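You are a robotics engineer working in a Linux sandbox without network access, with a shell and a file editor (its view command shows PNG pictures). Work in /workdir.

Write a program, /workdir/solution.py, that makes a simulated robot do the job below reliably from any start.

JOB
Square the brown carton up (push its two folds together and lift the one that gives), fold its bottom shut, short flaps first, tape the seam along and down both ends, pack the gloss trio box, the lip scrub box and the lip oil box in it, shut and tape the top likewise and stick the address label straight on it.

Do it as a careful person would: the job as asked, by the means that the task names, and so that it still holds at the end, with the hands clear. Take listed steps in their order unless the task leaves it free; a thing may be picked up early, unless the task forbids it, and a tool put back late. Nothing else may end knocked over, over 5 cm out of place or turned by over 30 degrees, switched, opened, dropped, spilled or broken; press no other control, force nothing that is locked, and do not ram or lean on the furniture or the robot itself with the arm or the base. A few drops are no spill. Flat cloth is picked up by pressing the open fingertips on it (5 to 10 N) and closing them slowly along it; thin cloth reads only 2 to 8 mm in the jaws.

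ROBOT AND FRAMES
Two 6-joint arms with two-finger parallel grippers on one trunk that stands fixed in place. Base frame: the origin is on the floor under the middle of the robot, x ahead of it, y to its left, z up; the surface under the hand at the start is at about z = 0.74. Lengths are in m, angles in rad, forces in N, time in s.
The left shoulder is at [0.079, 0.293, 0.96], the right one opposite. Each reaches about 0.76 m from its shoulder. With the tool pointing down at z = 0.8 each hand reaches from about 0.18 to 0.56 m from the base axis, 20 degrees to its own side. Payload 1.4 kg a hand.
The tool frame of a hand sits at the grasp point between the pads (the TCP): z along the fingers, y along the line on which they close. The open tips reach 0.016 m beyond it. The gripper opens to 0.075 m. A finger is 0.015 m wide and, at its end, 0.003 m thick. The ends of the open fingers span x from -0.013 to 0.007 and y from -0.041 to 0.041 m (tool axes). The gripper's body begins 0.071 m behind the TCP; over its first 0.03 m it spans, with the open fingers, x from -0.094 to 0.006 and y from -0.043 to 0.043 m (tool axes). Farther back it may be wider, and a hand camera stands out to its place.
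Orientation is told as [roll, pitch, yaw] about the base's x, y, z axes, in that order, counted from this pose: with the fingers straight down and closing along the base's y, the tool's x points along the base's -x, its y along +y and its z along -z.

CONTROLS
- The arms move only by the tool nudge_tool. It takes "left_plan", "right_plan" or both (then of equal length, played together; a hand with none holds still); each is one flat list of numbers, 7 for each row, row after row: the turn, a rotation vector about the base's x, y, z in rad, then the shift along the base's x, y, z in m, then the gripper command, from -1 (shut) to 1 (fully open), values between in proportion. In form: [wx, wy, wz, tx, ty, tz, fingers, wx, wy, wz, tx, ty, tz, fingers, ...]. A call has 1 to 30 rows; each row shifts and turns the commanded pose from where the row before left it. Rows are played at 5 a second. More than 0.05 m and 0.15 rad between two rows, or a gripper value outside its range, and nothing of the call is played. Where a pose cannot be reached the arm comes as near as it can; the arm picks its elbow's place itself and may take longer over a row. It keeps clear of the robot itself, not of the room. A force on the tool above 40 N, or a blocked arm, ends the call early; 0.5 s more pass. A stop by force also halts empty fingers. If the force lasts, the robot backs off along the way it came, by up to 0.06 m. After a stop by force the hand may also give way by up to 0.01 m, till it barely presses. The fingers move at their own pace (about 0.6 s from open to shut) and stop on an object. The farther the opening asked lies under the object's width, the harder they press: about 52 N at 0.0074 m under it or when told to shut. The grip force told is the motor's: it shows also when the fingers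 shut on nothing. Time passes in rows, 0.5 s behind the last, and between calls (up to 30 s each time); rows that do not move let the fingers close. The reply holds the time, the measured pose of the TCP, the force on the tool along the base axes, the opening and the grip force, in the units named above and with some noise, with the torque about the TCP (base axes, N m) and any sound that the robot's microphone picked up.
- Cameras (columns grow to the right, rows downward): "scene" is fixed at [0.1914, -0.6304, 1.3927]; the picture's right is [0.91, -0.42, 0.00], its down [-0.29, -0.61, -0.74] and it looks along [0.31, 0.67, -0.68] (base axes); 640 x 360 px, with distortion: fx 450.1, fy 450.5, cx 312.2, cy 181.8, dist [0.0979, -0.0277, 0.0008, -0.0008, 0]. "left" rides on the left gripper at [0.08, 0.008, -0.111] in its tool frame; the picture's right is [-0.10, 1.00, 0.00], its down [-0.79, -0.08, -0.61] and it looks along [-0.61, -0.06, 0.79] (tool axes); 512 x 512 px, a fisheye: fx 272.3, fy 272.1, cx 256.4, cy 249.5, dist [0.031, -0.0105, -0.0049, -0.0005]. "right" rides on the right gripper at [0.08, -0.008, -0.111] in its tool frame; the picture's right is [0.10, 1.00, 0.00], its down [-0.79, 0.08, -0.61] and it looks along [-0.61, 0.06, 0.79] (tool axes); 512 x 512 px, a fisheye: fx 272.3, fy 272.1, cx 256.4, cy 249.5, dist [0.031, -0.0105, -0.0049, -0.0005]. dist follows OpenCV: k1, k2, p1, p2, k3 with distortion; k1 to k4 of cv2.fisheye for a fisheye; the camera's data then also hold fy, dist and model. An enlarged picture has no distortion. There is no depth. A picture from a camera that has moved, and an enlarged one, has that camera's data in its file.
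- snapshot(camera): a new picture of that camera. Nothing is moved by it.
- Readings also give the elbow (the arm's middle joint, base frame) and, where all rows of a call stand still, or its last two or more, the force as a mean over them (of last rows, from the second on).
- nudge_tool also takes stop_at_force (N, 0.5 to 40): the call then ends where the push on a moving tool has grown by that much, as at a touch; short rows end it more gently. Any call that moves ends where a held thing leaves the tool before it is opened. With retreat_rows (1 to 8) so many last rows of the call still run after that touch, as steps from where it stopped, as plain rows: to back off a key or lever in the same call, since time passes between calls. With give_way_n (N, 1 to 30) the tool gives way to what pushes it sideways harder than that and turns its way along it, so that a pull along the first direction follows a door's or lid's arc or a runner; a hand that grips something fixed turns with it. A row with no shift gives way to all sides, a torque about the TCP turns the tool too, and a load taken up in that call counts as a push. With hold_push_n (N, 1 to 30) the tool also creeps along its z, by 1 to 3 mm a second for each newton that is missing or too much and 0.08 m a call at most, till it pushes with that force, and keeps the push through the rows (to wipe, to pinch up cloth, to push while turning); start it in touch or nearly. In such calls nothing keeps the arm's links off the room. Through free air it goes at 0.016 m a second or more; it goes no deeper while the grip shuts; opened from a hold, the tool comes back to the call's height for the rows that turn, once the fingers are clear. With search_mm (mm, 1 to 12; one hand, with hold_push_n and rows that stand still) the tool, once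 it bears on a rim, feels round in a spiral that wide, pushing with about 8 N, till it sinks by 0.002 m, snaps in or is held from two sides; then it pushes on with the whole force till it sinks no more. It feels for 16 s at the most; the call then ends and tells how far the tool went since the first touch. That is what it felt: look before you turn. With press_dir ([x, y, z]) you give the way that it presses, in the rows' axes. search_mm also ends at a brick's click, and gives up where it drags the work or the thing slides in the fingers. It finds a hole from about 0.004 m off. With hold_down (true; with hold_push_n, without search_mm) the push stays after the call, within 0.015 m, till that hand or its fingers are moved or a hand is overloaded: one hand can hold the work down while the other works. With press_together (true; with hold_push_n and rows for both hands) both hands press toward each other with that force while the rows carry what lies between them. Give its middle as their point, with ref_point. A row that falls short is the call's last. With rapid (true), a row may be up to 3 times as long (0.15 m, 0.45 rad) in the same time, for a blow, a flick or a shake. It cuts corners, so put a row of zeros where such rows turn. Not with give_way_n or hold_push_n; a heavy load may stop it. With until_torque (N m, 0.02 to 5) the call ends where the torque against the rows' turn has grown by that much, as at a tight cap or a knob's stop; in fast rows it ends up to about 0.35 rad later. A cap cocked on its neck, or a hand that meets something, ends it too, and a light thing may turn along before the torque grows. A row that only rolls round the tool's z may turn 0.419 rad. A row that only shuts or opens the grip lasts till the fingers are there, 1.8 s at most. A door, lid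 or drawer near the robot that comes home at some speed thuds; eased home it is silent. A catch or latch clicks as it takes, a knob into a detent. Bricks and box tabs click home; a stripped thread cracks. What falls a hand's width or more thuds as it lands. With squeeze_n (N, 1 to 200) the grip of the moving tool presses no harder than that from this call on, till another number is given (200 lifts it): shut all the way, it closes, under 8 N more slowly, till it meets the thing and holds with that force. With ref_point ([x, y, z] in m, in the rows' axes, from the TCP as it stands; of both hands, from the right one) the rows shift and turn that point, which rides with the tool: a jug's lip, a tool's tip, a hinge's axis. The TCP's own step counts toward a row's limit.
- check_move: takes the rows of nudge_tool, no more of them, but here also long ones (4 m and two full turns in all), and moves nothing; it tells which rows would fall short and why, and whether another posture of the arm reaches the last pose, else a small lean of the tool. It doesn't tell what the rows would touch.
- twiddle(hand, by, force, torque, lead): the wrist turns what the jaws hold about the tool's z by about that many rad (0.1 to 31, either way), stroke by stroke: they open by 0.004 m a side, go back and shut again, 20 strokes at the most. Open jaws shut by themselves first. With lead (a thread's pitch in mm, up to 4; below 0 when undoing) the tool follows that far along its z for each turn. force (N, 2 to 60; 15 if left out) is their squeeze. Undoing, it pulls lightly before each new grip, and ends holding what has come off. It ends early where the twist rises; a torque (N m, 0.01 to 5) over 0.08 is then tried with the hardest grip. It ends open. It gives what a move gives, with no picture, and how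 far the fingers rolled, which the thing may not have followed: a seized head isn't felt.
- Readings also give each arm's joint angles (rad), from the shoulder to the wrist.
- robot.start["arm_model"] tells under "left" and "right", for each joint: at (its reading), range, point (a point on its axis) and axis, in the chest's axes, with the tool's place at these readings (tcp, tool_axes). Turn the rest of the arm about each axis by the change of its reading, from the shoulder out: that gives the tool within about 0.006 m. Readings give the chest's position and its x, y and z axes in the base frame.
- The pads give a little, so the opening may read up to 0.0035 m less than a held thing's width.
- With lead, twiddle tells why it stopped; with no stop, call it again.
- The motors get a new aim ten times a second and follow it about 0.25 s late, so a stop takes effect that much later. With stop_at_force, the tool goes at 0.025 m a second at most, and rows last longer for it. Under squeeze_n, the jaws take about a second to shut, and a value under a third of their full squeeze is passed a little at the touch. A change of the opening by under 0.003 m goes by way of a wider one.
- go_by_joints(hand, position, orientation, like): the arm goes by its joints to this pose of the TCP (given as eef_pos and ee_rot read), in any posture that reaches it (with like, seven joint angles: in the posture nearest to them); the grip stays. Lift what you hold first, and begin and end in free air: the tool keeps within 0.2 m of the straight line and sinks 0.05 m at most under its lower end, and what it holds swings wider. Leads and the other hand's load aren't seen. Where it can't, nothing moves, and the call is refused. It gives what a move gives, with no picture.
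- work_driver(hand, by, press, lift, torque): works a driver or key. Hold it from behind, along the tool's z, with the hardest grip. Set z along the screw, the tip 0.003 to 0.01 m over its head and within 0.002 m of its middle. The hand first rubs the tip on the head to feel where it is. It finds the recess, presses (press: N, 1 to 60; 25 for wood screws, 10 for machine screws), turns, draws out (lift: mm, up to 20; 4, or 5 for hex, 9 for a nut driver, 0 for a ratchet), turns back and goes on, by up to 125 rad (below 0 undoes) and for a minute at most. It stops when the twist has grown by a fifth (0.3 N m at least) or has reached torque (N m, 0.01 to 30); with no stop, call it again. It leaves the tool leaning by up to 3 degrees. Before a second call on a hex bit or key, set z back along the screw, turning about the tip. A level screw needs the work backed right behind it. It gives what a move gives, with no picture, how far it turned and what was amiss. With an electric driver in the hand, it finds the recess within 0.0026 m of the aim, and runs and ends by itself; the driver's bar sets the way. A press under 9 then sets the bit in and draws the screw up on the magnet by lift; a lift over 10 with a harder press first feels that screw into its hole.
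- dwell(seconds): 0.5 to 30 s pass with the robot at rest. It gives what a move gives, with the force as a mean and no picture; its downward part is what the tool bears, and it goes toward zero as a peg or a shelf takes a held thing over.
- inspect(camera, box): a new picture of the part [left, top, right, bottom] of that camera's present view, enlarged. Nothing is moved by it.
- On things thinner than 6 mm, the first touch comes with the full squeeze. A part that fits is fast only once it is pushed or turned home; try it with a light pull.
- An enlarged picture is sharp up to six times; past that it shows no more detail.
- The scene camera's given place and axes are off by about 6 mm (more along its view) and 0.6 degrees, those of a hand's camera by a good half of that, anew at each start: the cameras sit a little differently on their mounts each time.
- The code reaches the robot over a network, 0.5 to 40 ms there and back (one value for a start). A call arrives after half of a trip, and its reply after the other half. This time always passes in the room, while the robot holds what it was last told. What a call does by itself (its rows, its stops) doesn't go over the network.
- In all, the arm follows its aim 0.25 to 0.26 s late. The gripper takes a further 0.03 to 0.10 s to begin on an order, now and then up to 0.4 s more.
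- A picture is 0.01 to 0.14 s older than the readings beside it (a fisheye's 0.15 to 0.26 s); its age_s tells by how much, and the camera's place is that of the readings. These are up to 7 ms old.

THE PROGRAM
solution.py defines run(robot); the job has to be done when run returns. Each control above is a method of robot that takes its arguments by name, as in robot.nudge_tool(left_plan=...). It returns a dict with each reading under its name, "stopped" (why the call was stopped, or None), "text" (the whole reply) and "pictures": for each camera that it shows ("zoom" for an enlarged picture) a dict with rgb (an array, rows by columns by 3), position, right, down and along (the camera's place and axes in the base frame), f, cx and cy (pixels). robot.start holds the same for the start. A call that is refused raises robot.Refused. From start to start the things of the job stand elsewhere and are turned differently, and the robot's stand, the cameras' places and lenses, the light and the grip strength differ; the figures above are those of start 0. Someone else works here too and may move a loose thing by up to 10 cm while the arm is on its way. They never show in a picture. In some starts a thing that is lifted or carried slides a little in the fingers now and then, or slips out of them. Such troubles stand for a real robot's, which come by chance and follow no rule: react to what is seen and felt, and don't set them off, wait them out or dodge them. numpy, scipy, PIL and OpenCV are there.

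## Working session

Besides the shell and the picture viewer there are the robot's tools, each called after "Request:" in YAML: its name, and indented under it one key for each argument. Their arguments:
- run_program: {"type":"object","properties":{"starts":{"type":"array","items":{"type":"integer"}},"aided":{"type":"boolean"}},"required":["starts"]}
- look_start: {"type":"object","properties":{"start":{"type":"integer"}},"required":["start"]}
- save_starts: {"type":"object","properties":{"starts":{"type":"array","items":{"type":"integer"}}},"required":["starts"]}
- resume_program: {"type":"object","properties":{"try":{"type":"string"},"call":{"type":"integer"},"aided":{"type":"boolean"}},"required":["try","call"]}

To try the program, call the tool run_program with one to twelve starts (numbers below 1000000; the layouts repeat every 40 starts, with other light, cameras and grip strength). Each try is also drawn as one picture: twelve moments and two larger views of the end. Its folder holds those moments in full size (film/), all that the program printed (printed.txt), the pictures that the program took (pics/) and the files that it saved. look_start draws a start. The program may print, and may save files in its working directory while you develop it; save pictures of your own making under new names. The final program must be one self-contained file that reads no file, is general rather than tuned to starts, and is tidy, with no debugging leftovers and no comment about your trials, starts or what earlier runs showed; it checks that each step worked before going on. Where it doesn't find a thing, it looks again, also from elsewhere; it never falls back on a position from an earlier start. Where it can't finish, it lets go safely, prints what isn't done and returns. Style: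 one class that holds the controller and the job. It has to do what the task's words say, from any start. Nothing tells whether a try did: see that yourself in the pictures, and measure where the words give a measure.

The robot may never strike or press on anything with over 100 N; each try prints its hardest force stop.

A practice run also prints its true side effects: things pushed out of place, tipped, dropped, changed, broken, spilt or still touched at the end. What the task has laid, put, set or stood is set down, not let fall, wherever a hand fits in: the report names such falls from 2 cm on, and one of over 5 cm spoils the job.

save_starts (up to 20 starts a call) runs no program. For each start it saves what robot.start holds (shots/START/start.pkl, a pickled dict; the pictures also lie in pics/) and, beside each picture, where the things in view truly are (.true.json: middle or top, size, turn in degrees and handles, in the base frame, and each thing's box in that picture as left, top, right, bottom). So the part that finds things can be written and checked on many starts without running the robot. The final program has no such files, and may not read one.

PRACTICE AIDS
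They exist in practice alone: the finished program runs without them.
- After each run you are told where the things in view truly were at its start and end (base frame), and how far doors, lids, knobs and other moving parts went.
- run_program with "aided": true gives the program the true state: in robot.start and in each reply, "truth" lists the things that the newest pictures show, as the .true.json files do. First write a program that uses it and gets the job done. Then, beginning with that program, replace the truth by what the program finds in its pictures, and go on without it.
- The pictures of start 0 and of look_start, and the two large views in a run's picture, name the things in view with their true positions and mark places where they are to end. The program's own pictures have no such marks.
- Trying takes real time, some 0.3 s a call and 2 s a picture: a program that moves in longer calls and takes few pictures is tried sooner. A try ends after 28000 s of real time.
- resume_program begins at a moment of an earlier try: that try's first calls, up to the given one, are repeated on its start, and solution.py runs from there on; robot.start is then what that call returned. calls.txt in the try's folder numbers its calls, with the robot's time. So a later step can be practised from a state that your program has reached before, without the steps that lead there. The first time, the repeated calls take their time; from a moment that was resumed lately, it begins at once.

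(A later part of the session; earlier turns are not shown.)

View /workdir/v/m.png

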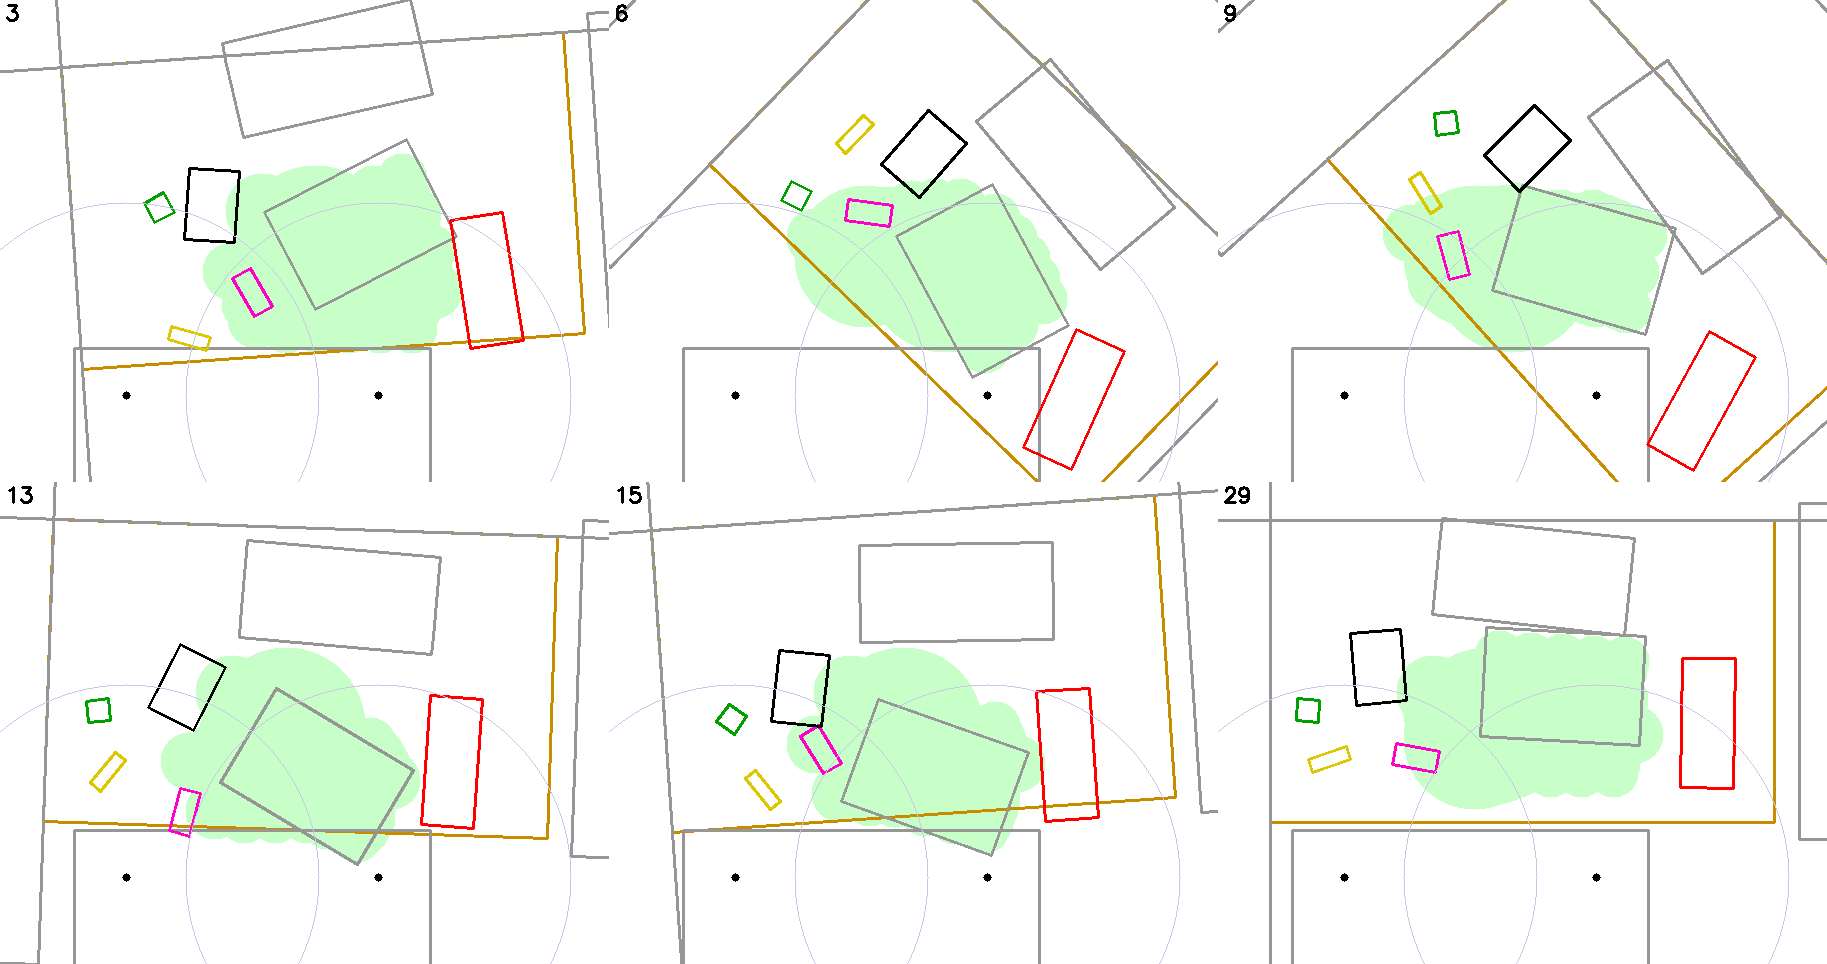

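```bash
cd /workdir && wc -l src/*.py && cat b.sh dr.sh && cat src/a_base.py
```

```text
   225 src/a_base.py
   241 src/ba_vision.py
   190 src/bb_things.py
   265 src/c_move.py
   299 src/d_see.py
   709 src/e_job.py
   157 src/z_dev.py
  2086 total
#!/bin/sh
# ./b.sh final | ./b.sh LAST [RUN STEP]
cd /workdir
cat src/a_base.py src/ba_vision.py src/bb_things.py src/c_move.py src/d_see.py src/e_job.py > solution.py
[ "$1" = final ] && exit
cat src/z_dev.py >> solution.py
echo "LAST = ${1:-99}" >> solution.py
if [ -n "$2" ]; then echo "RESUME = ('$2', $3)" >> solution.py; grep "^STEP $3 " runs/$2/log.txt; else echo "RESUME = None" >> solution.py; fi
python3 -m py_compile solution.py
#!/bin/sh
# two dry runs in parallel: dr.sh "1 3" "6 9"
export OMP_NUM_THREADS=1; cd /workdir
timeout 560 python3 dry.py $1 > v/d1.txt 2>&1 &
timeout 560 python3 dry.py $2 > v/d2.txt 2>&1; wait; cat v/d1.txt v/d2.txt | cut -c1-190
"""Squares up a flat carton, shuts and tapes its bottom, packs three boxes, shuts and tapes its top and labels it.

Lengths are in m. Angles are in degrees, except joint angles and rotation vectors, which are in rad.
"""
import re
from collections import namedtuple
from contextlib import suppress
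from functools import cache, partial, reduce
from itertools import product

import cv2
import numpy as np
from scipy.ndimage import gaussian_filter1d, maximum_filter1d
from scipy.spatial.transform import Rotation

EX, EY, EZ = np.eye(3)
DEG = np.pi / 180
HANDS = ('left', 'right')
OTHER = {'left': 'right', 'right': 'left'}
TABLE = .74


class Trouble(Exception):
    """A step did not go as it should."""


# ---------------------------------------------------------------- geometry

Box = namedtuple('Box', 'c R half')


def vec(*values):
    return np.array(values, float)


def dot(a, b):
    return np.einsum('...i,...i', a, b)


def length(v):
    return np.sqrt(dot(v, v))


def unit(v):
    return v / (length(v)[..., None] + 1e-12)


def cos(angle):
    return np.cos(angle * DEG)


def sin(angle):
    return np.sin(angle * DEG)


def mix(a, b, angle):
    """The direction a, turned by the angle toward the direction b, which is square to it."""
    return a * cos(angle) + b * sin(angle)


def heading(angle):
    return mix(EX, EY, angle)


def yaw_of(v):
    return np.arctan2(v[1], v[0]) / DEG


def wrap(angle, period=360):
    return (angle + period / 2) % period - period / 2


def turn(rotation_vector):
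    return cv2.Rodrigues(np.asarray(rotation_vector, float))[0]


def turn_of(R):
    return Rotation.from_matrix(R).as_rotvec()


def yawed(angle):
    return turn(EZ * angle * DEG)


def frame_zx(z, x):
    z = unit(z)
    x = unit(x - z * (x @ z))
    return np.c_[x, np.cross(z, x), z]


def frame_zy(z, y):
    return frame_zx(z, np.cross(y, z))


def at_height(p, z):
    return vec(p[0], p[1], z)


def box_gap(box, points):
    d = np.abs((points - box.c) @ box.R) - box.half
    return length(np.maximum(d, 0)) + np.minimum(reduce(np.maximum, d.T).T, 0)


def corners(box):
    return box.c + (box.half * list(product((-1, 1), repeat=3))) @ box.R.T


def ball_gap(a, b):
    return (length(a[0][..., :, None, :] - b[0][..., None, :, :]) - a[1][:, None] - b[1]).min((-1, -2))


# ---------------------------------------------------------------- the arms

# Where an arm's first joint lies, and the axes of its mount.
Arm = namedtuple('Arm', 'root R')
ARMS = {'left': Arm(vec(.06, .3, .96), np.eye(3)), 'right': Arm(vec(.06, -.3, .96), np.eye(3))}
SHOULDER, UPPER_ARM, FOREARM, WRIST, HAND, HAND_OFFSET, ELBOW_BEND = .02, .264, .2523, .0739, .1664, .044, 13.76 * DEG
LIMITS = np.array([[-140, 140], [-88, 118], [14, 175], [-88, 88], [2, 178], [-118, 118]]) * DEG
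STIFFNESS = vec(80, 80, 80, 10, 10, 10)
FRICTION = vec(.42, 1.05, 1, 1.15, .9, .78) * DEG
TIP = vec(0, 0, .016)
LENS = vec(.08, 0, -.111)
FINGER_BALLS = np.array([[0, .002, .011, .005], [-.005, .003, -.003, .008], [-.002, .005, -.02, .008],
                         [-.022, .005, -.022, .009], [-.006, .01, -.042, .012], [-.024, .01, -.042, .012],
                         [-.045, .01, -.045, .012]])
PALM_BALLS = np.array([[x, y, -.072, .018] for x in (-.079, -.044, -.009) for y in (-.028, 0, .028)]
                      + [[-.044, 0, z, .032] for z in (-.11, -.14, -.17)]
                      + [[.035, 0, -.11, .02], [.085, 0, -.12, .024]])
FINGER_ENDS = [0, 1, 2, 3, 7, 8, 9, 10]

# A waypoint: pose of the TCP, grip command, and the force that the tool is to exert at its point `at`.
Way = namedtuple('Way', 'p R grip force at', defaults=(None, None, None, None, TIP))
# A joint target: angles, the side on which each joint's friction lies, the wrench to exert, grip command.
Target = namedtuple('Target', 'q side wrench grip')
# What a hand holds: its name, where it lay, the grasp in its frame, the balls that cover it in the tool's frame, its weight.
Load = namedtuple('Load', 'name origin grasp balls weight')


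def forward(arm, q):
    """Position and axes of the TCP, and a point on and the direction of each joint's axis."""
    q1, q2, q3, q4, q5, q6 = np.moveaxis(np.asarray(q, float), -1, 0)[..., None]
    ahead, left, high = arm.R.T
    out, side = np.cos(q1) * ahead + np.sin(q1) * left, np.cos(q1) * left - np.sin(q1) * ahead

    def lean(angle):
        return np.cos(angle) * high + np.sin(angle) * out

    shoulder = arm.root + SHOULDER * out
    elbow = shoulder + UPPER_ARM * lean(q2)
    wrist = elbow + FOREARM * lean(q2 + q3 - ELBOW_BEND)
    link, up = lean(q2 + q3 + q4), lean(q2 + q3 + q4 - np.pi / 2)
    knuckle = wrist + WRIST * link
    z, across = link * np.sin(q5) + side * np.cos(q5), side * np.sin(q5) - link * np.cos(q5)
    x, y = across * np.sin(q6) - up * np.cos(q6), across * np.cos(q6) + up * np.sin(q6)
    return (knuckle + HAND * z + HAND_OFFSET * x, np.stack([x, y, z], -1),
            np.stack([arm.root + 0 * out, shoulder, elbow, wrist, knuckle, knuckle], -2),
            np.stack([high + 0 * out, side, side, side, -up, z], -2))


def inverse(arm, p, R):
    """Joint angles for a pose, and their least distance from a limit (below 0: out of reach)."""
    x, y, z = np.moveaxis(arm.R.T @ R, -1, 0)
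    knuckle = (p - arm.root) @ arm.R - HAND * z - HAND_OFFSET * x
    q1 = np.arctan2(knuckle[..., 1], knuckle[..., 0])
    c, s = np.cos(q1)[..., None], np.sin(q1)[..., None]
    out, side = c * EX + s * EY, c * EY - s * EX
    link = np.arctan2(-z[..., 2], dot(z, out)) + np.pi / 2
    r, t = dot(knuckle, out) - SHOULDER - WRIST * np.sin(link), knuckle[..., 2] - WRIST * np.cos(link)
    stretch = (r * r + t * t - UPPER_ARM ** 2 - FOREARM ** 2) / (2 * UPPER_ARM * FOREARM)
    bend = np.arccos(np.clip(stretch, -1, 1))
    q2 = np.arctan2(r, t) - np.arctan2(FOREARM * np.sin(bend), UPPER_ARM + FOREARM * np.cos(bend))
    q3 = bend + ELBOW_BEND
    up = np.sin(link)[..., None] * EZ - np.cos(link)[..., None] * out
    q = np.stack([q1, q2, q3, link - q2 - q3, np.arccos(np.clip(dot(z, side), -1, 1)),
                  np.arctan2(dot(y, up), -dot(x, up))], -1)
    return q, np.minimum(q - LIMITS[:, 0], LIMITS[:, 1] - q).min(-1) - np.maximum(stretch - 1, 0)


def jacobian(arm, q):
    p, _, points, axes = forward(arm, q)
    return np.vstack([np.cross(axes, p - points).T, axes.T])


def arm_balls(arm, q, grip, held=None):
    """Centres and radii of the balls that cover the hand, the arm and what is held."""
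    p, R, points, axes = forward(arm, q)
    finger = FINGER_BALLS + vec(0, .01875 * (grip + 1), 0, 0)
    local = np.vstack([finger, finger * vec(1, -1, 1, 1), PALM_BALLS] + ([] if held is None else [held]))
    t = np.linspace(.2, 1, 5)[:, None]
    centres = [p[..., None, :] + local[:, :3] @ np.swapaxes(R, -1, -2), points[..., 4:5, :] - .06 * axes[..., 4:5, :]]
    centres += [points[..., i:i + 1, :] * (1 - t) + points[..., i + 1:i + 2, :] * t for i in (2, 1)]
    return np.concatenate(centres, -2), np.r_[local[:, 3], .04, [.042] * 5, [.05] * 5]


def opening(width):
    """The grip command that opens the jaws this wide."""
    return min(width / .0375 - 1, 1)


def tip(p, R, grip=None, force=None, at=TIP):
    """The waypoint that puts the tool's point `at` at p."""
    return Way(p - R @ at, R, grip, force, at)


def poke(p, R, way, force=None):
    """Shut fingers, with the corner of their tip that leads along `way` at p."""
    return tip(p, R, -1, force, TIP + np.clip(3 * way @ R, -1, 1) * vec(.006, .003, 0))


def shifted(way, shift):
    return way._replace(p=way.p + shift)


def fan(z, x, spreads=(12, 24), rolls=range(0, 360, 30)):
    """Tool orientations round the direction z, the nearest first."""
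    tilts = [0 * EX] + [heading(way) * spread * DEG for spread in spreads for way in range(0, 360, 45)]
    return [frame_zx(z, x) @ turn(tilt) @ yawed(roll) for tilt in tilts for roll in rolls]


def pace(rows, gentle_end):
    """The fractions of a stretch that are done after each row."""
    done = np.cumsum([1] * int(np.ceil(rows - .999)) + [.6, .3, .1] if gentle_end and rows > 1.5
                     else [1] * int(np.ceil(rows - 1e-6)))
    return done / done[-1]
```

```bash
cd /workdir && cat src/c_move.py
```

```text
class Packer:
    """The controller and the job."""

    def __init__(self, robot):
        self.robot, self.reading = robot, robot.start
        self.rng = np.random.default_rng(0)
        self.error = {h: np.zeros(18) for h in HANDS}
        self.arm = dict(ARMS)
        self.wood = {h: np.zeros(3) for h in HANDS}
        self.bias = {h: np.zeros(6) for h in HANDS}
        self.held = {h: None for h in HANDS}
        self.sent = {h: self.read_pose(h) for h in HANDS}
        self.target, self.mount = {}, {}
        for h in HANDS:
            self.stay(h, opening(self.width(h)))
        self.room = {'table': Box(vec(.6, 0, TABLE - .1), np.eye(3), vec(1, 2, .1)),
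                     'trunk': Box(vec(-.025, 0, .86), np.eye(3), vec(.197, .425, .025)),
                     'mast': Box(vec(-.1, 0, 1.3), np.eye(3), vec(.08, .08, .5))}
        self.table_top = self.carton = self.gun_home = self.zone = None
        self.spots, self.heard = {}, ''

    # ------------------------------------------------------------ moving

    def read_pose(self, h):
        R = Rotation.from_euler('xyz', self.reading[h + '_ee_rot']).as_matrix() * vec(-1, 1, -1)
        return np.array(self.reading[h + '_eef_pos']), R

    def joints(self, h):
        return inverse(ARMS[h], *self.read_pose(h))[0] + self.error[h][:6]

    def pose(self, h):
        return Way(*forward(self.arm[h], self.joints(h))[:2])

    def wanted(self, h):
        return Way(*forward(self.arm[h], self.target[h].q)[:2])

    def lag(self, h, at=TIP):
        """How far the tool's point `at` has still to go to where it is wanted."""
        wanted, pose = self.wanted(h), self.pose(h)
        return wanted.p + wanted.R @ at - pose.p - pose.R @ at

    def width(self, h):
        return self.reading[h + '_grip_width']

    def stay(self, h, grip):
        """Makes the posture in which the arm stands its target."""
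        self.target[h] = Target(self.joints(h), np.zeros(6), np.zeros(6), grip)
        self.bias[h] = np.zeros(6)

    def wait(self, seconds):
        self.reading = self.robot.dwell(seconds=seconds)

    def command_for(self, h, target):
        """The pose to send so that the soft joints come to rest at the target and exert its wrench."""
        wrench, held = target.wrench, self.held[h]
        if held:
            wrench = wrench + held.weight * np.r_[EZ, np.cross(forward(self.arm[h], target.q)[1] @ held.balls[:, :3].mean(0), EZ)]
        friction = FRICTION * vec(1, 1 + 1.05 * max(np.sin(target.q[1]), -.3), 1, 1, 1, 1)
        q = (target.q - self.error[h][:6] + self.bias[h] + friction * target.side
             + jacobian(self.arm[h], target.q).T @ wrench / STIFFNESS)
        return forward(ARMS[h], np.clip(q, LIMITS[:, 0] + .005, LIMITS[:, 1] - .005))[:2]

    def trim(self, h, free=(), at=TIP):
        """Makes up for what the joints trail by, but not for a trail of the point `at` along the directions `free`."""
        target = self.target[h]
        error = target.q - self.joints(h)
        if len(free):
            J = jacobian(self.arm[h], target.q)
            N = np.array(free) @ (J[:3] + np.cross(J[3:].T, self.wanted(h).R @ at).T)
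            error = error - (N / STIFFNESS).T @ np.linalg.solve((N / STIFFNESS) @ N.T, N @ error)
        most = vec(4, 4, 4, 12, 12, 12) * DEG
        self.bias[h] = np.clip(self.bias[h] + .7 * error, -most, most)
        self.target[h] = target._replace(side=np.clip(target.side + error / (.4 * DEG), -1, 1))

    def settle(self, *hands):
        """Trims the arms till they stand where they are wanted."""
        for _ in range(4):
            off = [h for h in hands if length(self.lag(h)) > .004]
            for h in off:
                self.trim(h)
            if off:
                self.play([{h: self.target[h] for h in off}] * 2)

    @staticmethod
    def next_target(before, q, wrench, grip):
        return Target(q, np.clip(before.side + (q - before.q) / (.15 * DEG), -1, 1), wrench, grip)

    def play(self, targets):
        """Sends a list of joint targets, one for each moving hand in each row."""
        rows, sent = [], {h: self.sent[h] for h in targets[0]}
        for target in targets:
            step = {}
            for h in sent:
                p, R = self.command_for(h, target[h])
                step[h] = np.r_[turn_of(R @ sent[h][1].T), p - sent[h][0]]
            n = int(max(max(length(x[:3]) / .149, length(x[3:]) / .0495) for x in step.values())) + 1
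            for _ in range(n):
                sent = {h: (sent[h][0] + x[3:] / n, turn(x[:3] / n) @ sent[h][1]) for h, x in step.items()}
                rows.append(({h: [*map(float, x / n), float(target[h].grip)] for h, x in step.items()}, sent, target))
        for i in range(0, len(rows), 30):
            part = rows[i:i + 30]
            self.reading = self.robot.nudge_tool(**{h + '_plan': [x for row in part for x in row[0][h]] for h in sent})
            self.sent.update(part[-1][1])
            self.target.update(part[-1][2])
            self.heard += ''.join(re.findall('heard: .*', self.reading['text']))
            if self.reading['stopped'] or 'out of reach' in self.reading['text']:
                for h in sent:
                    self.sent[h] = self.read_pose(h)
                    self.stay(h, self.target[h].grip)
                raise Trouble(f"a move was stopped ({self.reading['stopped'] or 'out of reach'})")

    def move(self, paths, speed=.1, spin=.6, rest=1):
        """Moves the hands together along straight lines through their waypoints."""
        paths = {h: path if isinstance(path, list) else [path] for h, path in paths.items()}
        now, targets, count = {h: self.target[h] for h in paths}, [], max(map(len, paths.values()))
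        for i in range(count):
            stretches, rows = {}, 1
            for h, path in paths.items():
                way, (p0, R0) = path[min(i, len(path) - 1)], forward(self.arm[h], now[h].q)[:2]
                p, R = p0 if way.p is None else way.p, R0 if way.R is None else way.R
                force = np.zeros(3) if way.force is None else way.force
                start, rotation = p0 + R0 @ way.at, turn_of(R @ R0.T)
                shift, change = p + R @ way.at - start, np.r_[force, np.cross(R @ way.at, force)] - now[h].wrench
                stretches[h] = way, start, shift, R0, rotation, now[h], change
                rows = max(rows, 5 * length(shift) / speed, 5 * length(rotation) / spin, length(change[:3]) / 4)
            for t in pace(rows, i == count - 1):
                for h, (way, start, shift, R0, rotation, first, change) in stretches.items():
                    R = turn(rotation * t) @ R0
                    q, margin = inverse(self.arm[h], start + shift * t - R @ way.at, R)
                    if margin < -4 * DEG:
                        raise Trouble(f'the {h} arm cannot reach a place on its way')
                    grip = first.grip if way.grip is None else way.grip
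                    now[h] = self.next_target(now[h], q, first.wrench + change * t, grip)
                targets.append(dict(now))
        self.play(targets + targets[-1:] * rest)

    def jaws(self, h, grip):
        self.play([{h: self.target[h]._replace(grip=grip)}] * 5)

    def balls(self, h, q=None, grip=None):
        target = self.target[h]
        return arm_balls(self.arm[h], target.q if q is None else q, target.grip if grip is None else grip,
                         self.held[h] and self.held[h].balls)

    def clearance(self, h, q, grip=None, ignore=(), touching=False):
        """Least distance of the arm in the postures q from the room and the other arm."""
        centres, radii = self.balls(h, q, grip)
        if touching:
            radii[FINGER_ENDS] = -1
        joints, t = forward(self.arm[h], q)[2], np.linspace(0, 1, 5)[:, None]
        boxes = [box for name, box in self.room.items() if not name.startswith(ignore)]
        gaps = [(box_gap(box, centres) - radii).min(-1) for box in boxes]
        gaps.append(ball_gap((centres[..., :-11, :], radii[:-11]), (joints[..., 1:2, :] * (1 - t) + joints[..., 2:3, :] * t, t[:, 0] * 0 + .052)))
        gaps.append(dot(joints[..., 4, :] - self.arm[h].root, heading(q[..., :1] / DEG)) - .08)
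        if 'arm' not in ignore:
            gaps.append(ball_gap((centres, radii), self.balls(OTHER[h])) - .01)
        return np.min(gaps, 0)

    def postures(self, h, paths):
        return inverse(self.arm[h], np.array([[way.p for way in path] for path in paths]),
                       np.array([[way.R for way in path] for path in paths]))

    def rate(self, h, paths, ignore=(), room=.015):
        """For each path: 1 where it keeps well off the joints' limits and the room, below 0 where it does not."""
        q, margin = self.postures(h, paths)
        score = np.minimum(margin.min(1) / (20 * DEG), 1)
        score[np.abs(np.diff(q, axis=1)).max((1, 2), initial=0) > 2.2] = -1
        some = score > 0
        if some.any():
            gap = self.clearance(h, q[some], paths[0][0].grip, ignore, True).min(1)
            score[some] = np.minimum(score[some], gap / room)
        return score

    def best_of(self, h, options, path_of, ignore=(), room=.015):
        """The best rating of an option's path, earlier options being preferred, and that option."""
        score = self.rate(h, [path_of(option) for option in options], ignore, room) - np.linspace(0, .3, len(options))
        return score.max(), options[score.argmax()]

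    def choose(self, h, options, path_of, ignore=(), room=.015):
        score, option = self.best_of(h, options, path_of, ignore, room)
        if score < -.45:
            raise Trouble(f'the {h} hand finds no room for its work')
        return option

    def rate_pair(self, options, path_of, ignore=(), room=.015):
        """The best rating of two paths that the hands follow together, and each hand's option for it."""
        kept, scores, balls = [], [], []
        for h in HANDS:
            paths = [path_of(h, option) for option in options[h]]
            score = self.rate(h, paths, ignore + ('arm',), room) - np.linspace(0, .3, len(paths))
            best = np.argsort(-score)[:30]
            kept.append([options[h][i] for i in best])
            scores.append(score[best])
            balls.append(self.balls(h, self.postures(h, [paths[i] for i in best])[0], paths[0][0].grip))
        gaps = np.array([ball_gap((centres, balls[0][1]), balls[1]).min(-1) for centres in balls[0][0]])
        worst = np.minimum(np.minimum.outer(*scores), gaps / .025)
        i, j = np.unravel_index(np.argmax(worst + .1 * np.add.outer(*scores)), worst.shape)
        return worst[i, j], {'left': kept[0][i], 'right': kept[1][j]}

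    def choose_pair(self, options, path_of, ignore=(), room=.015):
        score, chosen = self.rate_pair(options, path_of, ignore, room)
        if score < -.4:
            raise Trouble('the two hands find no room for their work')
        return chosen

    def route(self, h, goal, grip):
        """The postures by which the arm gets to the goal and keeps off everything."""
        start, t = self.target[h].q, np.linspace(0, 1, 16)[:, None]
        ends = self.clearance(h, np.array([start, goal]), grip)

        def cost(*via):
            legs = list(zip((start, *via), (*via, goal)))
            q = np.concatenate([a + (b - a) * t for a, b in legs])
            p = forward(self.arm[h], q)[0]
            need = np.minimum(ends[0] + .3 * length(p - p[0]), ends[1] + .3 * length(p - p[-1])) - .003
            lack = (np.minimum(need, .03) - self.clearance(h, q, grip)).max()
            return max(lack, 0), sum(np.abs(b - a).max() for a, b in legs)

        best, best_via = cost(), []
        for i in range(600):
            if best[0] == 0 and (i == 0 or i > 50):
                break
            if len(best_via) and i % 2:
                around, spread = best_via, .3
            else:
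                shares = vec(.5) if i % 4 else vec(.1, .9)
                around, spread = start + (goal - start) * shares[:, None] + vec(0, -.15, -.1, 0, 0, 0), 1
            via = around + spread * vec(.3, .35, .35, .35, .3, .15) * self.rng.normal(size=around.shape)
            via = np.clip(via, LIMITS[:, 0] + .25, LIMITS[:, 1] - .25)
            tried = cost(*via)
            if tried < best:
                best, best_via = tried, via
        if best[0] > .015:
            raise Trouble(f'the {h} arm finds no free way')
        return [*best_via, goal]

    def go(self, h, way, spin=.9):
        """Takes the hand through free air to the waypoint."""
        goal, margin = inverse(self.arm[h], way.p, way.R)
        if margin < -2 * DEG:
            raise Trouble(f'the {h} arm cannot reach its place')
        now, targets = self.target[h], []
        grip = now.grip if way.grip is None or self.held[h] else way.grip
        self.bias[h] = np.zeros(6)
        for q in self.route(h, goal, max(grip, now.grip)):
            q0 = now.q
            rows = max(5 * (np.abs(q - q0) * vec(1, 1, 1, .8, .8, .7)).max() / spin,
                       length(forward(self.arm[h], q)[0] - forward(self.arm[h], q0)[0]) / (.06 * spin), 1)
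            for t in pace(rows, q is goal):
                now = self.next_target(now, q0 + (q - q0) * t, np.zeros(6), grip)
                targets.append({h: now})
        self.play(targets + targets[-1:])
        if not self.held[h]:
            self.reconcile(h)

    def reconcile(self, h):
        """Draws the record of the commanded pose, which rows only add to, toward the pose that the free arm bears out."""
        (p, R), (p0, R0) = self.command_for(h, self.target[h]._replace(q=self.joints(h))), self.sent[h]
        self.sent[h] = p0 + .2 * (p - p0), turn(.2 * turn_of(R @ R0.T)) @ R0

    def arrive(self, h, way, spin=.9):
        self.go(h, way, spin)
        self.settle(h)
```

```bash
cd /workdir && cat src/d_see.py
```

```text
    # ------------------------------------------------------------ looking

    def view_of(self, h):
        picture, (p, R) = self.reading['pictures'][h], self.read_pose(h)
        axes = np.c_[picture['right'], picture['down'], picture['along']]
        self.mount[h] = Camera((picture['position'] - p) @ R, R.T @ axes,
                               [picture[k] for k in ('f', 'fy', 'cx', 'cy')] + list(picture['dist']))
        view = View(h, inverse(ARMS[h], p, R)[0], self.mount[h], np.log(picture['rgb'].astype(np.float32) + 8))
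        camera, blind = self.camera(view), blind_spots(view.mount, opening(self.width(h)), view.image.shape[:2])
        centres, radii = self.balls(OTHER[h])
        sizes = 1.2 * camera.lens[0] * (radii + .012) / length(centres - camera.p)
        for pixel, size in zip(project(camera, centres), sizes):
            cv2.circle(blind, pixel.astype(int), int(size), 1, -1)
        view.image[blind > 0] = np.nan
        return view

    def snap(self, h):
        self.wait(.5)
        self.reading = {**self.reading, **self.robot.snapshot(camera=h)}
        return self.view_of(h)

    def camera(self, view):
        return camera_of(view, self.error[view.hand])

    def perch(self, h, azimuth, pitch, z=1.01):
        """A waypoint high over the near part of the table; the azimuth counts outward."""
        out = heading(azimuth if h == 'left' else -azimuth)
        return Way(at_height(ARMS[h].root + out * .26, z), frame_zx(mix(-EZ, out, pitch), -out), 1)

    def rest(self, h):
        self.go(h, self.perch(h, -5 if h == 'left' else 25, 15))

    def glance(self, h, azimuth, pitch):
        self.go(h, self.perch(h, azimuth, pitch))
        return self.snap(h)

    def view_ways(self, h, centre, leans, distances):
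        """Waypoints within easy reach from which the camera looks at the centre."""
        draws = self.rng.uniform((0, 0, leans[0], distances[0]), (360, 360, leans[1], distances[1]), (2500, 4))
        ways = [gaze_at(centre, mix(-EZ, heading(a), lean), distance, heading(b)) for a, b, lean, distance in draws]
        score = self.rate(h, [[way] for way in ways], room=.045)
        ways = [way for way, x in zip(ways, score) if x > min(.7, score.max() - .1)]
        if score.max() < .3:
            raise Trouble(f'the {h} camera cannot be brought near enough')
        return ways, np.array([inverse(self.arm[h], way.p, way.R)[0] for way in ways])

    def look(self, h, points, leans=(0, 60), ignore=(), side=EZ):
        """A picture, rather from that side, in which as many of the points as may be are in clear sight."""
        centre = points.mean(0)
        ways, q = self.view_ways(h, centre, leans, length(points - centre).max() + vec(.13, .33))
        blind = cv2.dilate(blind_spots(self.mount[h], 1, (512, 512)), np.ones((25, 25)))
        cameras = [carried(self.mount[h], way.p, way.R) for way in ways]
        pixels = np.array([project(camera, points) for camera in cameras])
        columns, rows = np.moveaxis(np.clip(pixels, 10, 501).astype(int), -1, 0)
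        lost = (blind[rows, columns] > 0) | (np.abs(pixels - 256) > 246).any(-1)
        solids = [box for name, box in self.room.items() if not name.startswith(('table', *ignore))]
        lost |= np.array([hidden(camera.p, points, solids) for camera in cameras])
        rays = np.array([camera.p - centre for camera in cameras])
        cost = lost.mean(1) + .12 * np.abs(q - self.target[h].q).max(1) + .7 * length(rays) - .3 * unit(rays) @ side
        self.go(h, ways[cost.argmin()])
        return self.snap(h)

    def tints_at(self, view, points, solids=()):
        camera = self.camera(view)
        found = tints(colours(cv2.blur(view.image, (3, 3)), project(camera, points))) - self.wood[view.hand]
        found[hidden(camera.p, points, solids)] = np.nan
        return found

    def chart(self, views, colour, points):
        """How like the colour each point is, from -.5 to .5; 0 where it is not seen."""
        total, weights = 0, 1e-4
        for view in views:
            like = likeness(self.tints_at(view, points, [self.room['trunk']]), colour) - .5
            weight = np.isfinite(like) * unit(self.camera(view).p - points)[..., 2] ** 4
            total, weights = total + np.nan_to_num(like) * weight, weights + weight
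        return (total / weights).astype(np.float32)

    def seek(self, name, views, guess, within, turns=None):
        """Where the thing's colours are best seen round the guess, and how well."""
        thing = THINGS[name]
        cell = .0035 + .015 * min(thing.half[:2])
        points = square_grid(int((within + thing.half.max()) / cell), cell) + guess.c
        allowed = length(points - guess.c) < within
        charts = [self.chart(views, mark.colour, points + EZ * mark.middle[2]) for mark in thing.marks]
        if name == 'table':
            charts = [np.maximum(charts[0], -.1)]
        else:
            allowed &= self.on_table(points, 0)
        yaws = yaw_of(guess.R[:, 0]) + vec(*(thing.turns if turns is None else turns))
        score, index, yaw = best_match(charts, cell, thing.marks, yaws, allowed)
        return Box(points.reshape(-1, 3)[index], yawed(yaw), thing.half), score

    def fit(self, views, names, model, spreads, reach, wobble=WOBBLE):
        images = [(view.image, cut_out(view.image, self.wood[view.hand], names) if names else view.image) for view in views]
        return fit_edges(images, [self.camera(view) for view in views], model, spreads, reach, self.rng, wobble)

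    def fit_thing(self, name, box, views, spread, reach, wobble=WOBBLE):
        """The thing's box, shifted and turned so that its edges lie on those in the pictures, and the fit."""
        def box_at(x):
            return Box(box.c + vec(x[0], x[1], 0), yawed(x[2]) @ box.R, box.half)

        def model(x, eye):
            edges, solids = THINGS[name].shape((eye - box.c) @ box.R)
            c, R, _ = box_at(x)
            return placed(edges, c, R), [moved(solid, c, R) for solid in solids]

        fit = self.fit(views, THINGS[name].colours, model, vec(1, 1, .7 / box.half[0] / DEG) * spread, reach, wobble)
        return box_at(fit.x), fit

    def gauge(self, h, centre, count):
        """Pictures of the centre from postures that differ as much as they can."""
        ways, q = self.view_ways(h, centre, (0, 52), (.25, .4))
        J = np.array([np.c_[jacobian(self.arm[h], x), np.eye(6)[:, :2] * .5] for x in q]) * vec(10, 10, 10, 3, 3, 3)[:, None]
        known, chosen, views = np.eye(8), [], []
        for _ in range(count):
            gains = known + np.swapaxes(J, 1, 2) @ J
            chosen.append(np.argmax(np.linalg.slogdet(gains)[1] - 9 * np.isin(range(len(q)), chosen)))
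            known = gains[chosen[-1]]
        for i in sorted(chosen, key=lambda i: q[i, 5]):
            self.go(h, ways[i])
            views.append(self.snap(h))
        self.rest(h)
        return views

    def calibrate(self, views, anew):
        """Finds the errors of the arms and their cameras from pictures of the flat carton."""
        start, sights = self.room['flat carton'], []
        for view in views:
            box = self.seek('flat carton', [view], start, .1, range(-16, 17, 4))[0] if anew else start
            fit = self.fit_thing('flat carton', box, [view], 1e-6, 40 if anew else 20, WOBBLE * (12 if anew else 2.5))[1]
            if np.nanmean(fit.support) > .2 and np.isfinite(fit.support).mean() > .45:
                doubt = np.linalg.inv(fit.information[3:, 3:] + np.eye(6) * 1e3) + np.diag(WOBBLE * .7) ** 2
                camera = carried(fit.cameras[0], -box.c @ box.R, box.R.T)
                sights.append((view, camera, np.linalg.cholesky(np.linalg.inv(doubt))))
        if min(sum(sight[0].hand == h for sight in sights) for h in HANDS) < 5:
            raise Trouble('the flat carton is not seen well enough to gauge the arms')

        def unpack(x):
            box = Box(start.c + vec(x[0], x[1], 0) * .1, yawed(x[2] * 20) @ start.R, start.half)
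            return box, dict(zip(HANDS, x[3:].reshape(2, -1) * ERROR_SPREADS))

        def misses(x):
            (box, error), rows = unpack(x), []
            for view, camera, weights in sights:
                seen, due = carried(camera, box.c, box.R), camera_of(view, error[view.hand])
                rows.append(np.r_[(due.p - seen.p) @ seen.R, turn_of(seen.R.T @ due.R)] @ weights)
            return np.array(rows)

        x = np.zeros(3 + 2 * len(ERROR_SPREADS))
        J = np.stack([(misses(step) - misses(x)) * 100 for step in np.eye(len(x)) * .01], -1)
        for _ in range(15):
            miss = misses(x)
            trust = 1 / (1 + (length(miss) / max(5, 1.5 * np.median(length(miss)))) ** 2)
            weighted = (J * trust[:, None, None]).reshape(-1, len(x))
            x -= np.linalg.solve(weighted.T @ weighted + np.eye(len(x)), weighted.T @ (miss * trust[:, None]).ravel() + x)
        self.room['flat carton'], self.error = unpack(x)
        for h in HANDS:
            self.arm[h] = arm_of(h, self.error[h])
            self.stay(h, 1)
        return length(miss)

    def on_table(self, points, margin):
        table = self.table_top
        return (np.abs((points - table.c) @ table.R)[..., :2] < table.half[:2] - margin).all(-1)

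    def chart_room(self, views):
        """Finds the table, with the walls and the clutter beside it, and the leaflet."""
        self.table_top = c, R, half = self.seek('table', views, block((.55, -.15, TABLE), (0, 0, 0)), .3)[0]
        self.room['side wall'] = moved(block((.3, half[1] + .2, 0), (1, .2, 1)), c, R)
        self.room['rear wall'] = moved(block((half[0] + .2, 0, 0), (.2, 1, 1)), c, R)
        self.room['clutter'] = moved(block((0, -half[1] - .3, 0), (.4, .24, .12)), c, R)
        c, R, _ = self.seek('leaflet', views, Box(c + R[:, 0] * .14, R @ yawed(-90), half), .16)[0]
        self.room['leaflet'] = moved(block((0, .02, .16), (.23, .025, .17)), c, R @ turn(-34 * DEG * EX))

    def gauge_wood(self, views):
        """The tint of the table's wood in each camera: it is brighter than most of what lies before the robot."""
        for h in HANDS:
            found = np.vstack([self.tints_at(view, square_grid(30, .01) * (.7, 1.2, 0) + (.45, -.12, TABLE)).reshape(-1, 3)
                               for view in views if view.hand == h])
            found = found[np.isfinite(found[:, 0])]
            low, high = np.percentile(found[:, 0], (55, 90))
            self.wood[h] = self.wood[h] + np.median(found[(found[:, 0] > low) & (found[:, 0] < high)], 0)

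    def overview(self, glances):
        self.rest('right')
        views = []
        for h in HANDS:
            views += [self.glance(h, *aim) for aim in glances[h]]
            self.rest(h)
        return views

    def find(self, name, views):
        """Seeks a thing all over the table, in further pictures if need be."""
        R = self.room[name].R if name in self.room else self.table_top.R @ yawed(-90)
        guess = Box(self.table_top.c + EZ * THINGS[name].half[2], R, THINGS[name].half)
        for glances in (None, FURTHER_GLANCES):
            views += self.overview(glances) if glances else []
            box, score = self.seek(name, views, guess, .7)
            if score > (.2 if name == 'label feeder' else .3):
                self.room[name] = box
                return
        raise Trouble(f'the {name} is not found')

    def recognize(self, name, views):
        """Takes the thing's place from pictures that show it from near by; tells whether it was where it was thought."""
        before = self.room[name]
        box, score = self.seek(name, views, before, .13)
        box, fit = self.fit_thing(name, box, views, *((.004, 14) if name in BOXES else (.008, 24)))
        if score < .24 or np.nanmean(fit.support) < .15:
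            return None
        self.room[name] = box
        return apart(before, box)

    def locate(self, name, *hands):
        """Looks at a thing from near by, again if it has been moved, and all over the table if it is gone."""
        for _ in range(4):
            moved_by = self.recognize(name, [self.look(h, corners(self.room[name]), ignore=[name]) for h in hands])
            if moved_by is None:
                self.find(name, self.overview(GLANCES))
            elif moved_by < .045:
                return self.room[name]
        raise Trouble(f'the {name} is not seen clearly')

    def see_gun_in_hand(self):
        """Corrects the grasp by what the gun has slid and turned in the jaws."""
        view, (name, _, grasp, _, _), (p, R) = self.snap('right'), self.held['right'], self.pose('right')[:2]

        def grasp_at(x):
            return grasp._replace(p=grasp.p + vec(x[0], 0, x[1]), R=turn(EY * x[2] * DEG) @ grasp.R)

        def model(x, eye):
            axes = R @ grasp_at(x).R.T
            return placed(GUN_EDGES, p - axes @ grasp_at(x).p, axes), []

        fit = self.fit([view], [], model, vec(.005, .004, 1.5), 40, WOBBLE / 3)
        self.hold('right', name, self.held['right'].origin, grasp_at(fit.x))

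    def set_carton(self, carton):
        self.carton = carton
        self.room.pop('flat carton', None)
        self.room.update(panels(carton))

    def fit_carton(self, guess, views, skew, flaps):
        """How well a carton near the guess fits the pictures, and that carton; skew and flaps are these angles' spreads."""
        def carton_at(x):
            return settled(Carton(guess.c + vec(x[0], x[1], 0), yawed(x[2]) @ guess.R, guess.skew + x[3],
                                  guess.flaps + vec(x[4:], OPEN)))

        def model(x, eye):
            boxes = panels(carton_at(x)).values()
            return edges_of(boxes, .016), boxes

        fit = self.fit(views, [], model, np.r_[.02, .02, 8, skew, np.ones(4) * flaps], 80)
        points = model(fit.x, None)[0].points
        cells = np.vstack([np.rint(project(camera, points) / 20) + 1000 * i for i, camera in enumerate(fit.cameras)])
        support = np.full(len(cells), np.nan)
        np.fmax.at(support, np.unique(cells, axis=0, return_inverse=True)[1].ravel(), fit.support)
        return np.nanmean(support), carton_at(fit.x)

    def see_carton(self, others=(), skew=2, flaps=3):
        """Takes the carton's place and angles from new pictures; it may also be in one of the other states."""
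        for _ in range(3):
            states = [self.carton, *others]
            points = np.vstack([corners(box) for box in panels(self.carton).values()])
            views = [self.look(h, points, (25, 65), ['carton']) for h in HANDS]
            fits = [self.fit_carton(state, views, skew, flaps) for state in states]
            if max(support for support, _ in fits) < .45:
                for c, R, *angles in states * (24 // len(states)):
                    x, y, yaw = self.rng.normal(size=3) * (.06, .06, 12)
                    fits.append(self.fit_carton(Carton(c + vec(x, y, 0), yawed(yaw) @ R, *angles), views, skew, flaps))
            support, carton = max(fits, key=lambda fit: fit[0])
            self.set_carton(carton)
            if support > .38 and length(carton.c - states[0].c) < .05 and length(turn_of(carton.R @ states[0].R.T)) < .5:
                return views
        raise Trouble('the carton is not seen clearly')

    def bare_seam(self):
        """For places 5 mm apart, along the seam and down both ends: whether they look like the card beside them."""
        (c, R, _, _), contrast = self.carton, np.nan
        along, across = np.meshgrid(np.linspace(-.145, .145, 59), (-.045, -.011, .011, .045))
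        points = c + np.stack([np.clip(along, -.114, .114), across, TOP - np.maximum(np.abs(along) - .114, 0)], -1) @ R.T
        for h, k in zip(HANDS, (-1, 1)):
            view = self.look(h, points[:, along[0] * k > .02].reshape(-1, 3), (25, 65), side=R[:, 0] * k * 4 + EZ * 2)
            tint = self.tints_at(view, points, [Box(c, R, vec(.113, .083, .053))])
            contrast = np.fmax(contrast, length((tint[1:3] - tint[::3]) * (.3, 1, 1)).min(0))
        return contrast < .08

    def is_taped(self):
        return np.convolve(self.bare_seam(), np.ones(3)).max() < 3

    def is_packed(self, name):
        """Whether the box's colour is seen inside the carton."""
        c, R, _, _ = self.carton
        points = c + square_grid(20, .005) * (1, .7, 0) @ R.T
        view = self.look('left', points[::8, ::8].reshape(-1, 3), (0, 25))
        like = likeness(self.tints_at(view, points, panels(self.carton).values()), THINGS[name].colours[0])
        return np.nansum(like) > 25
```

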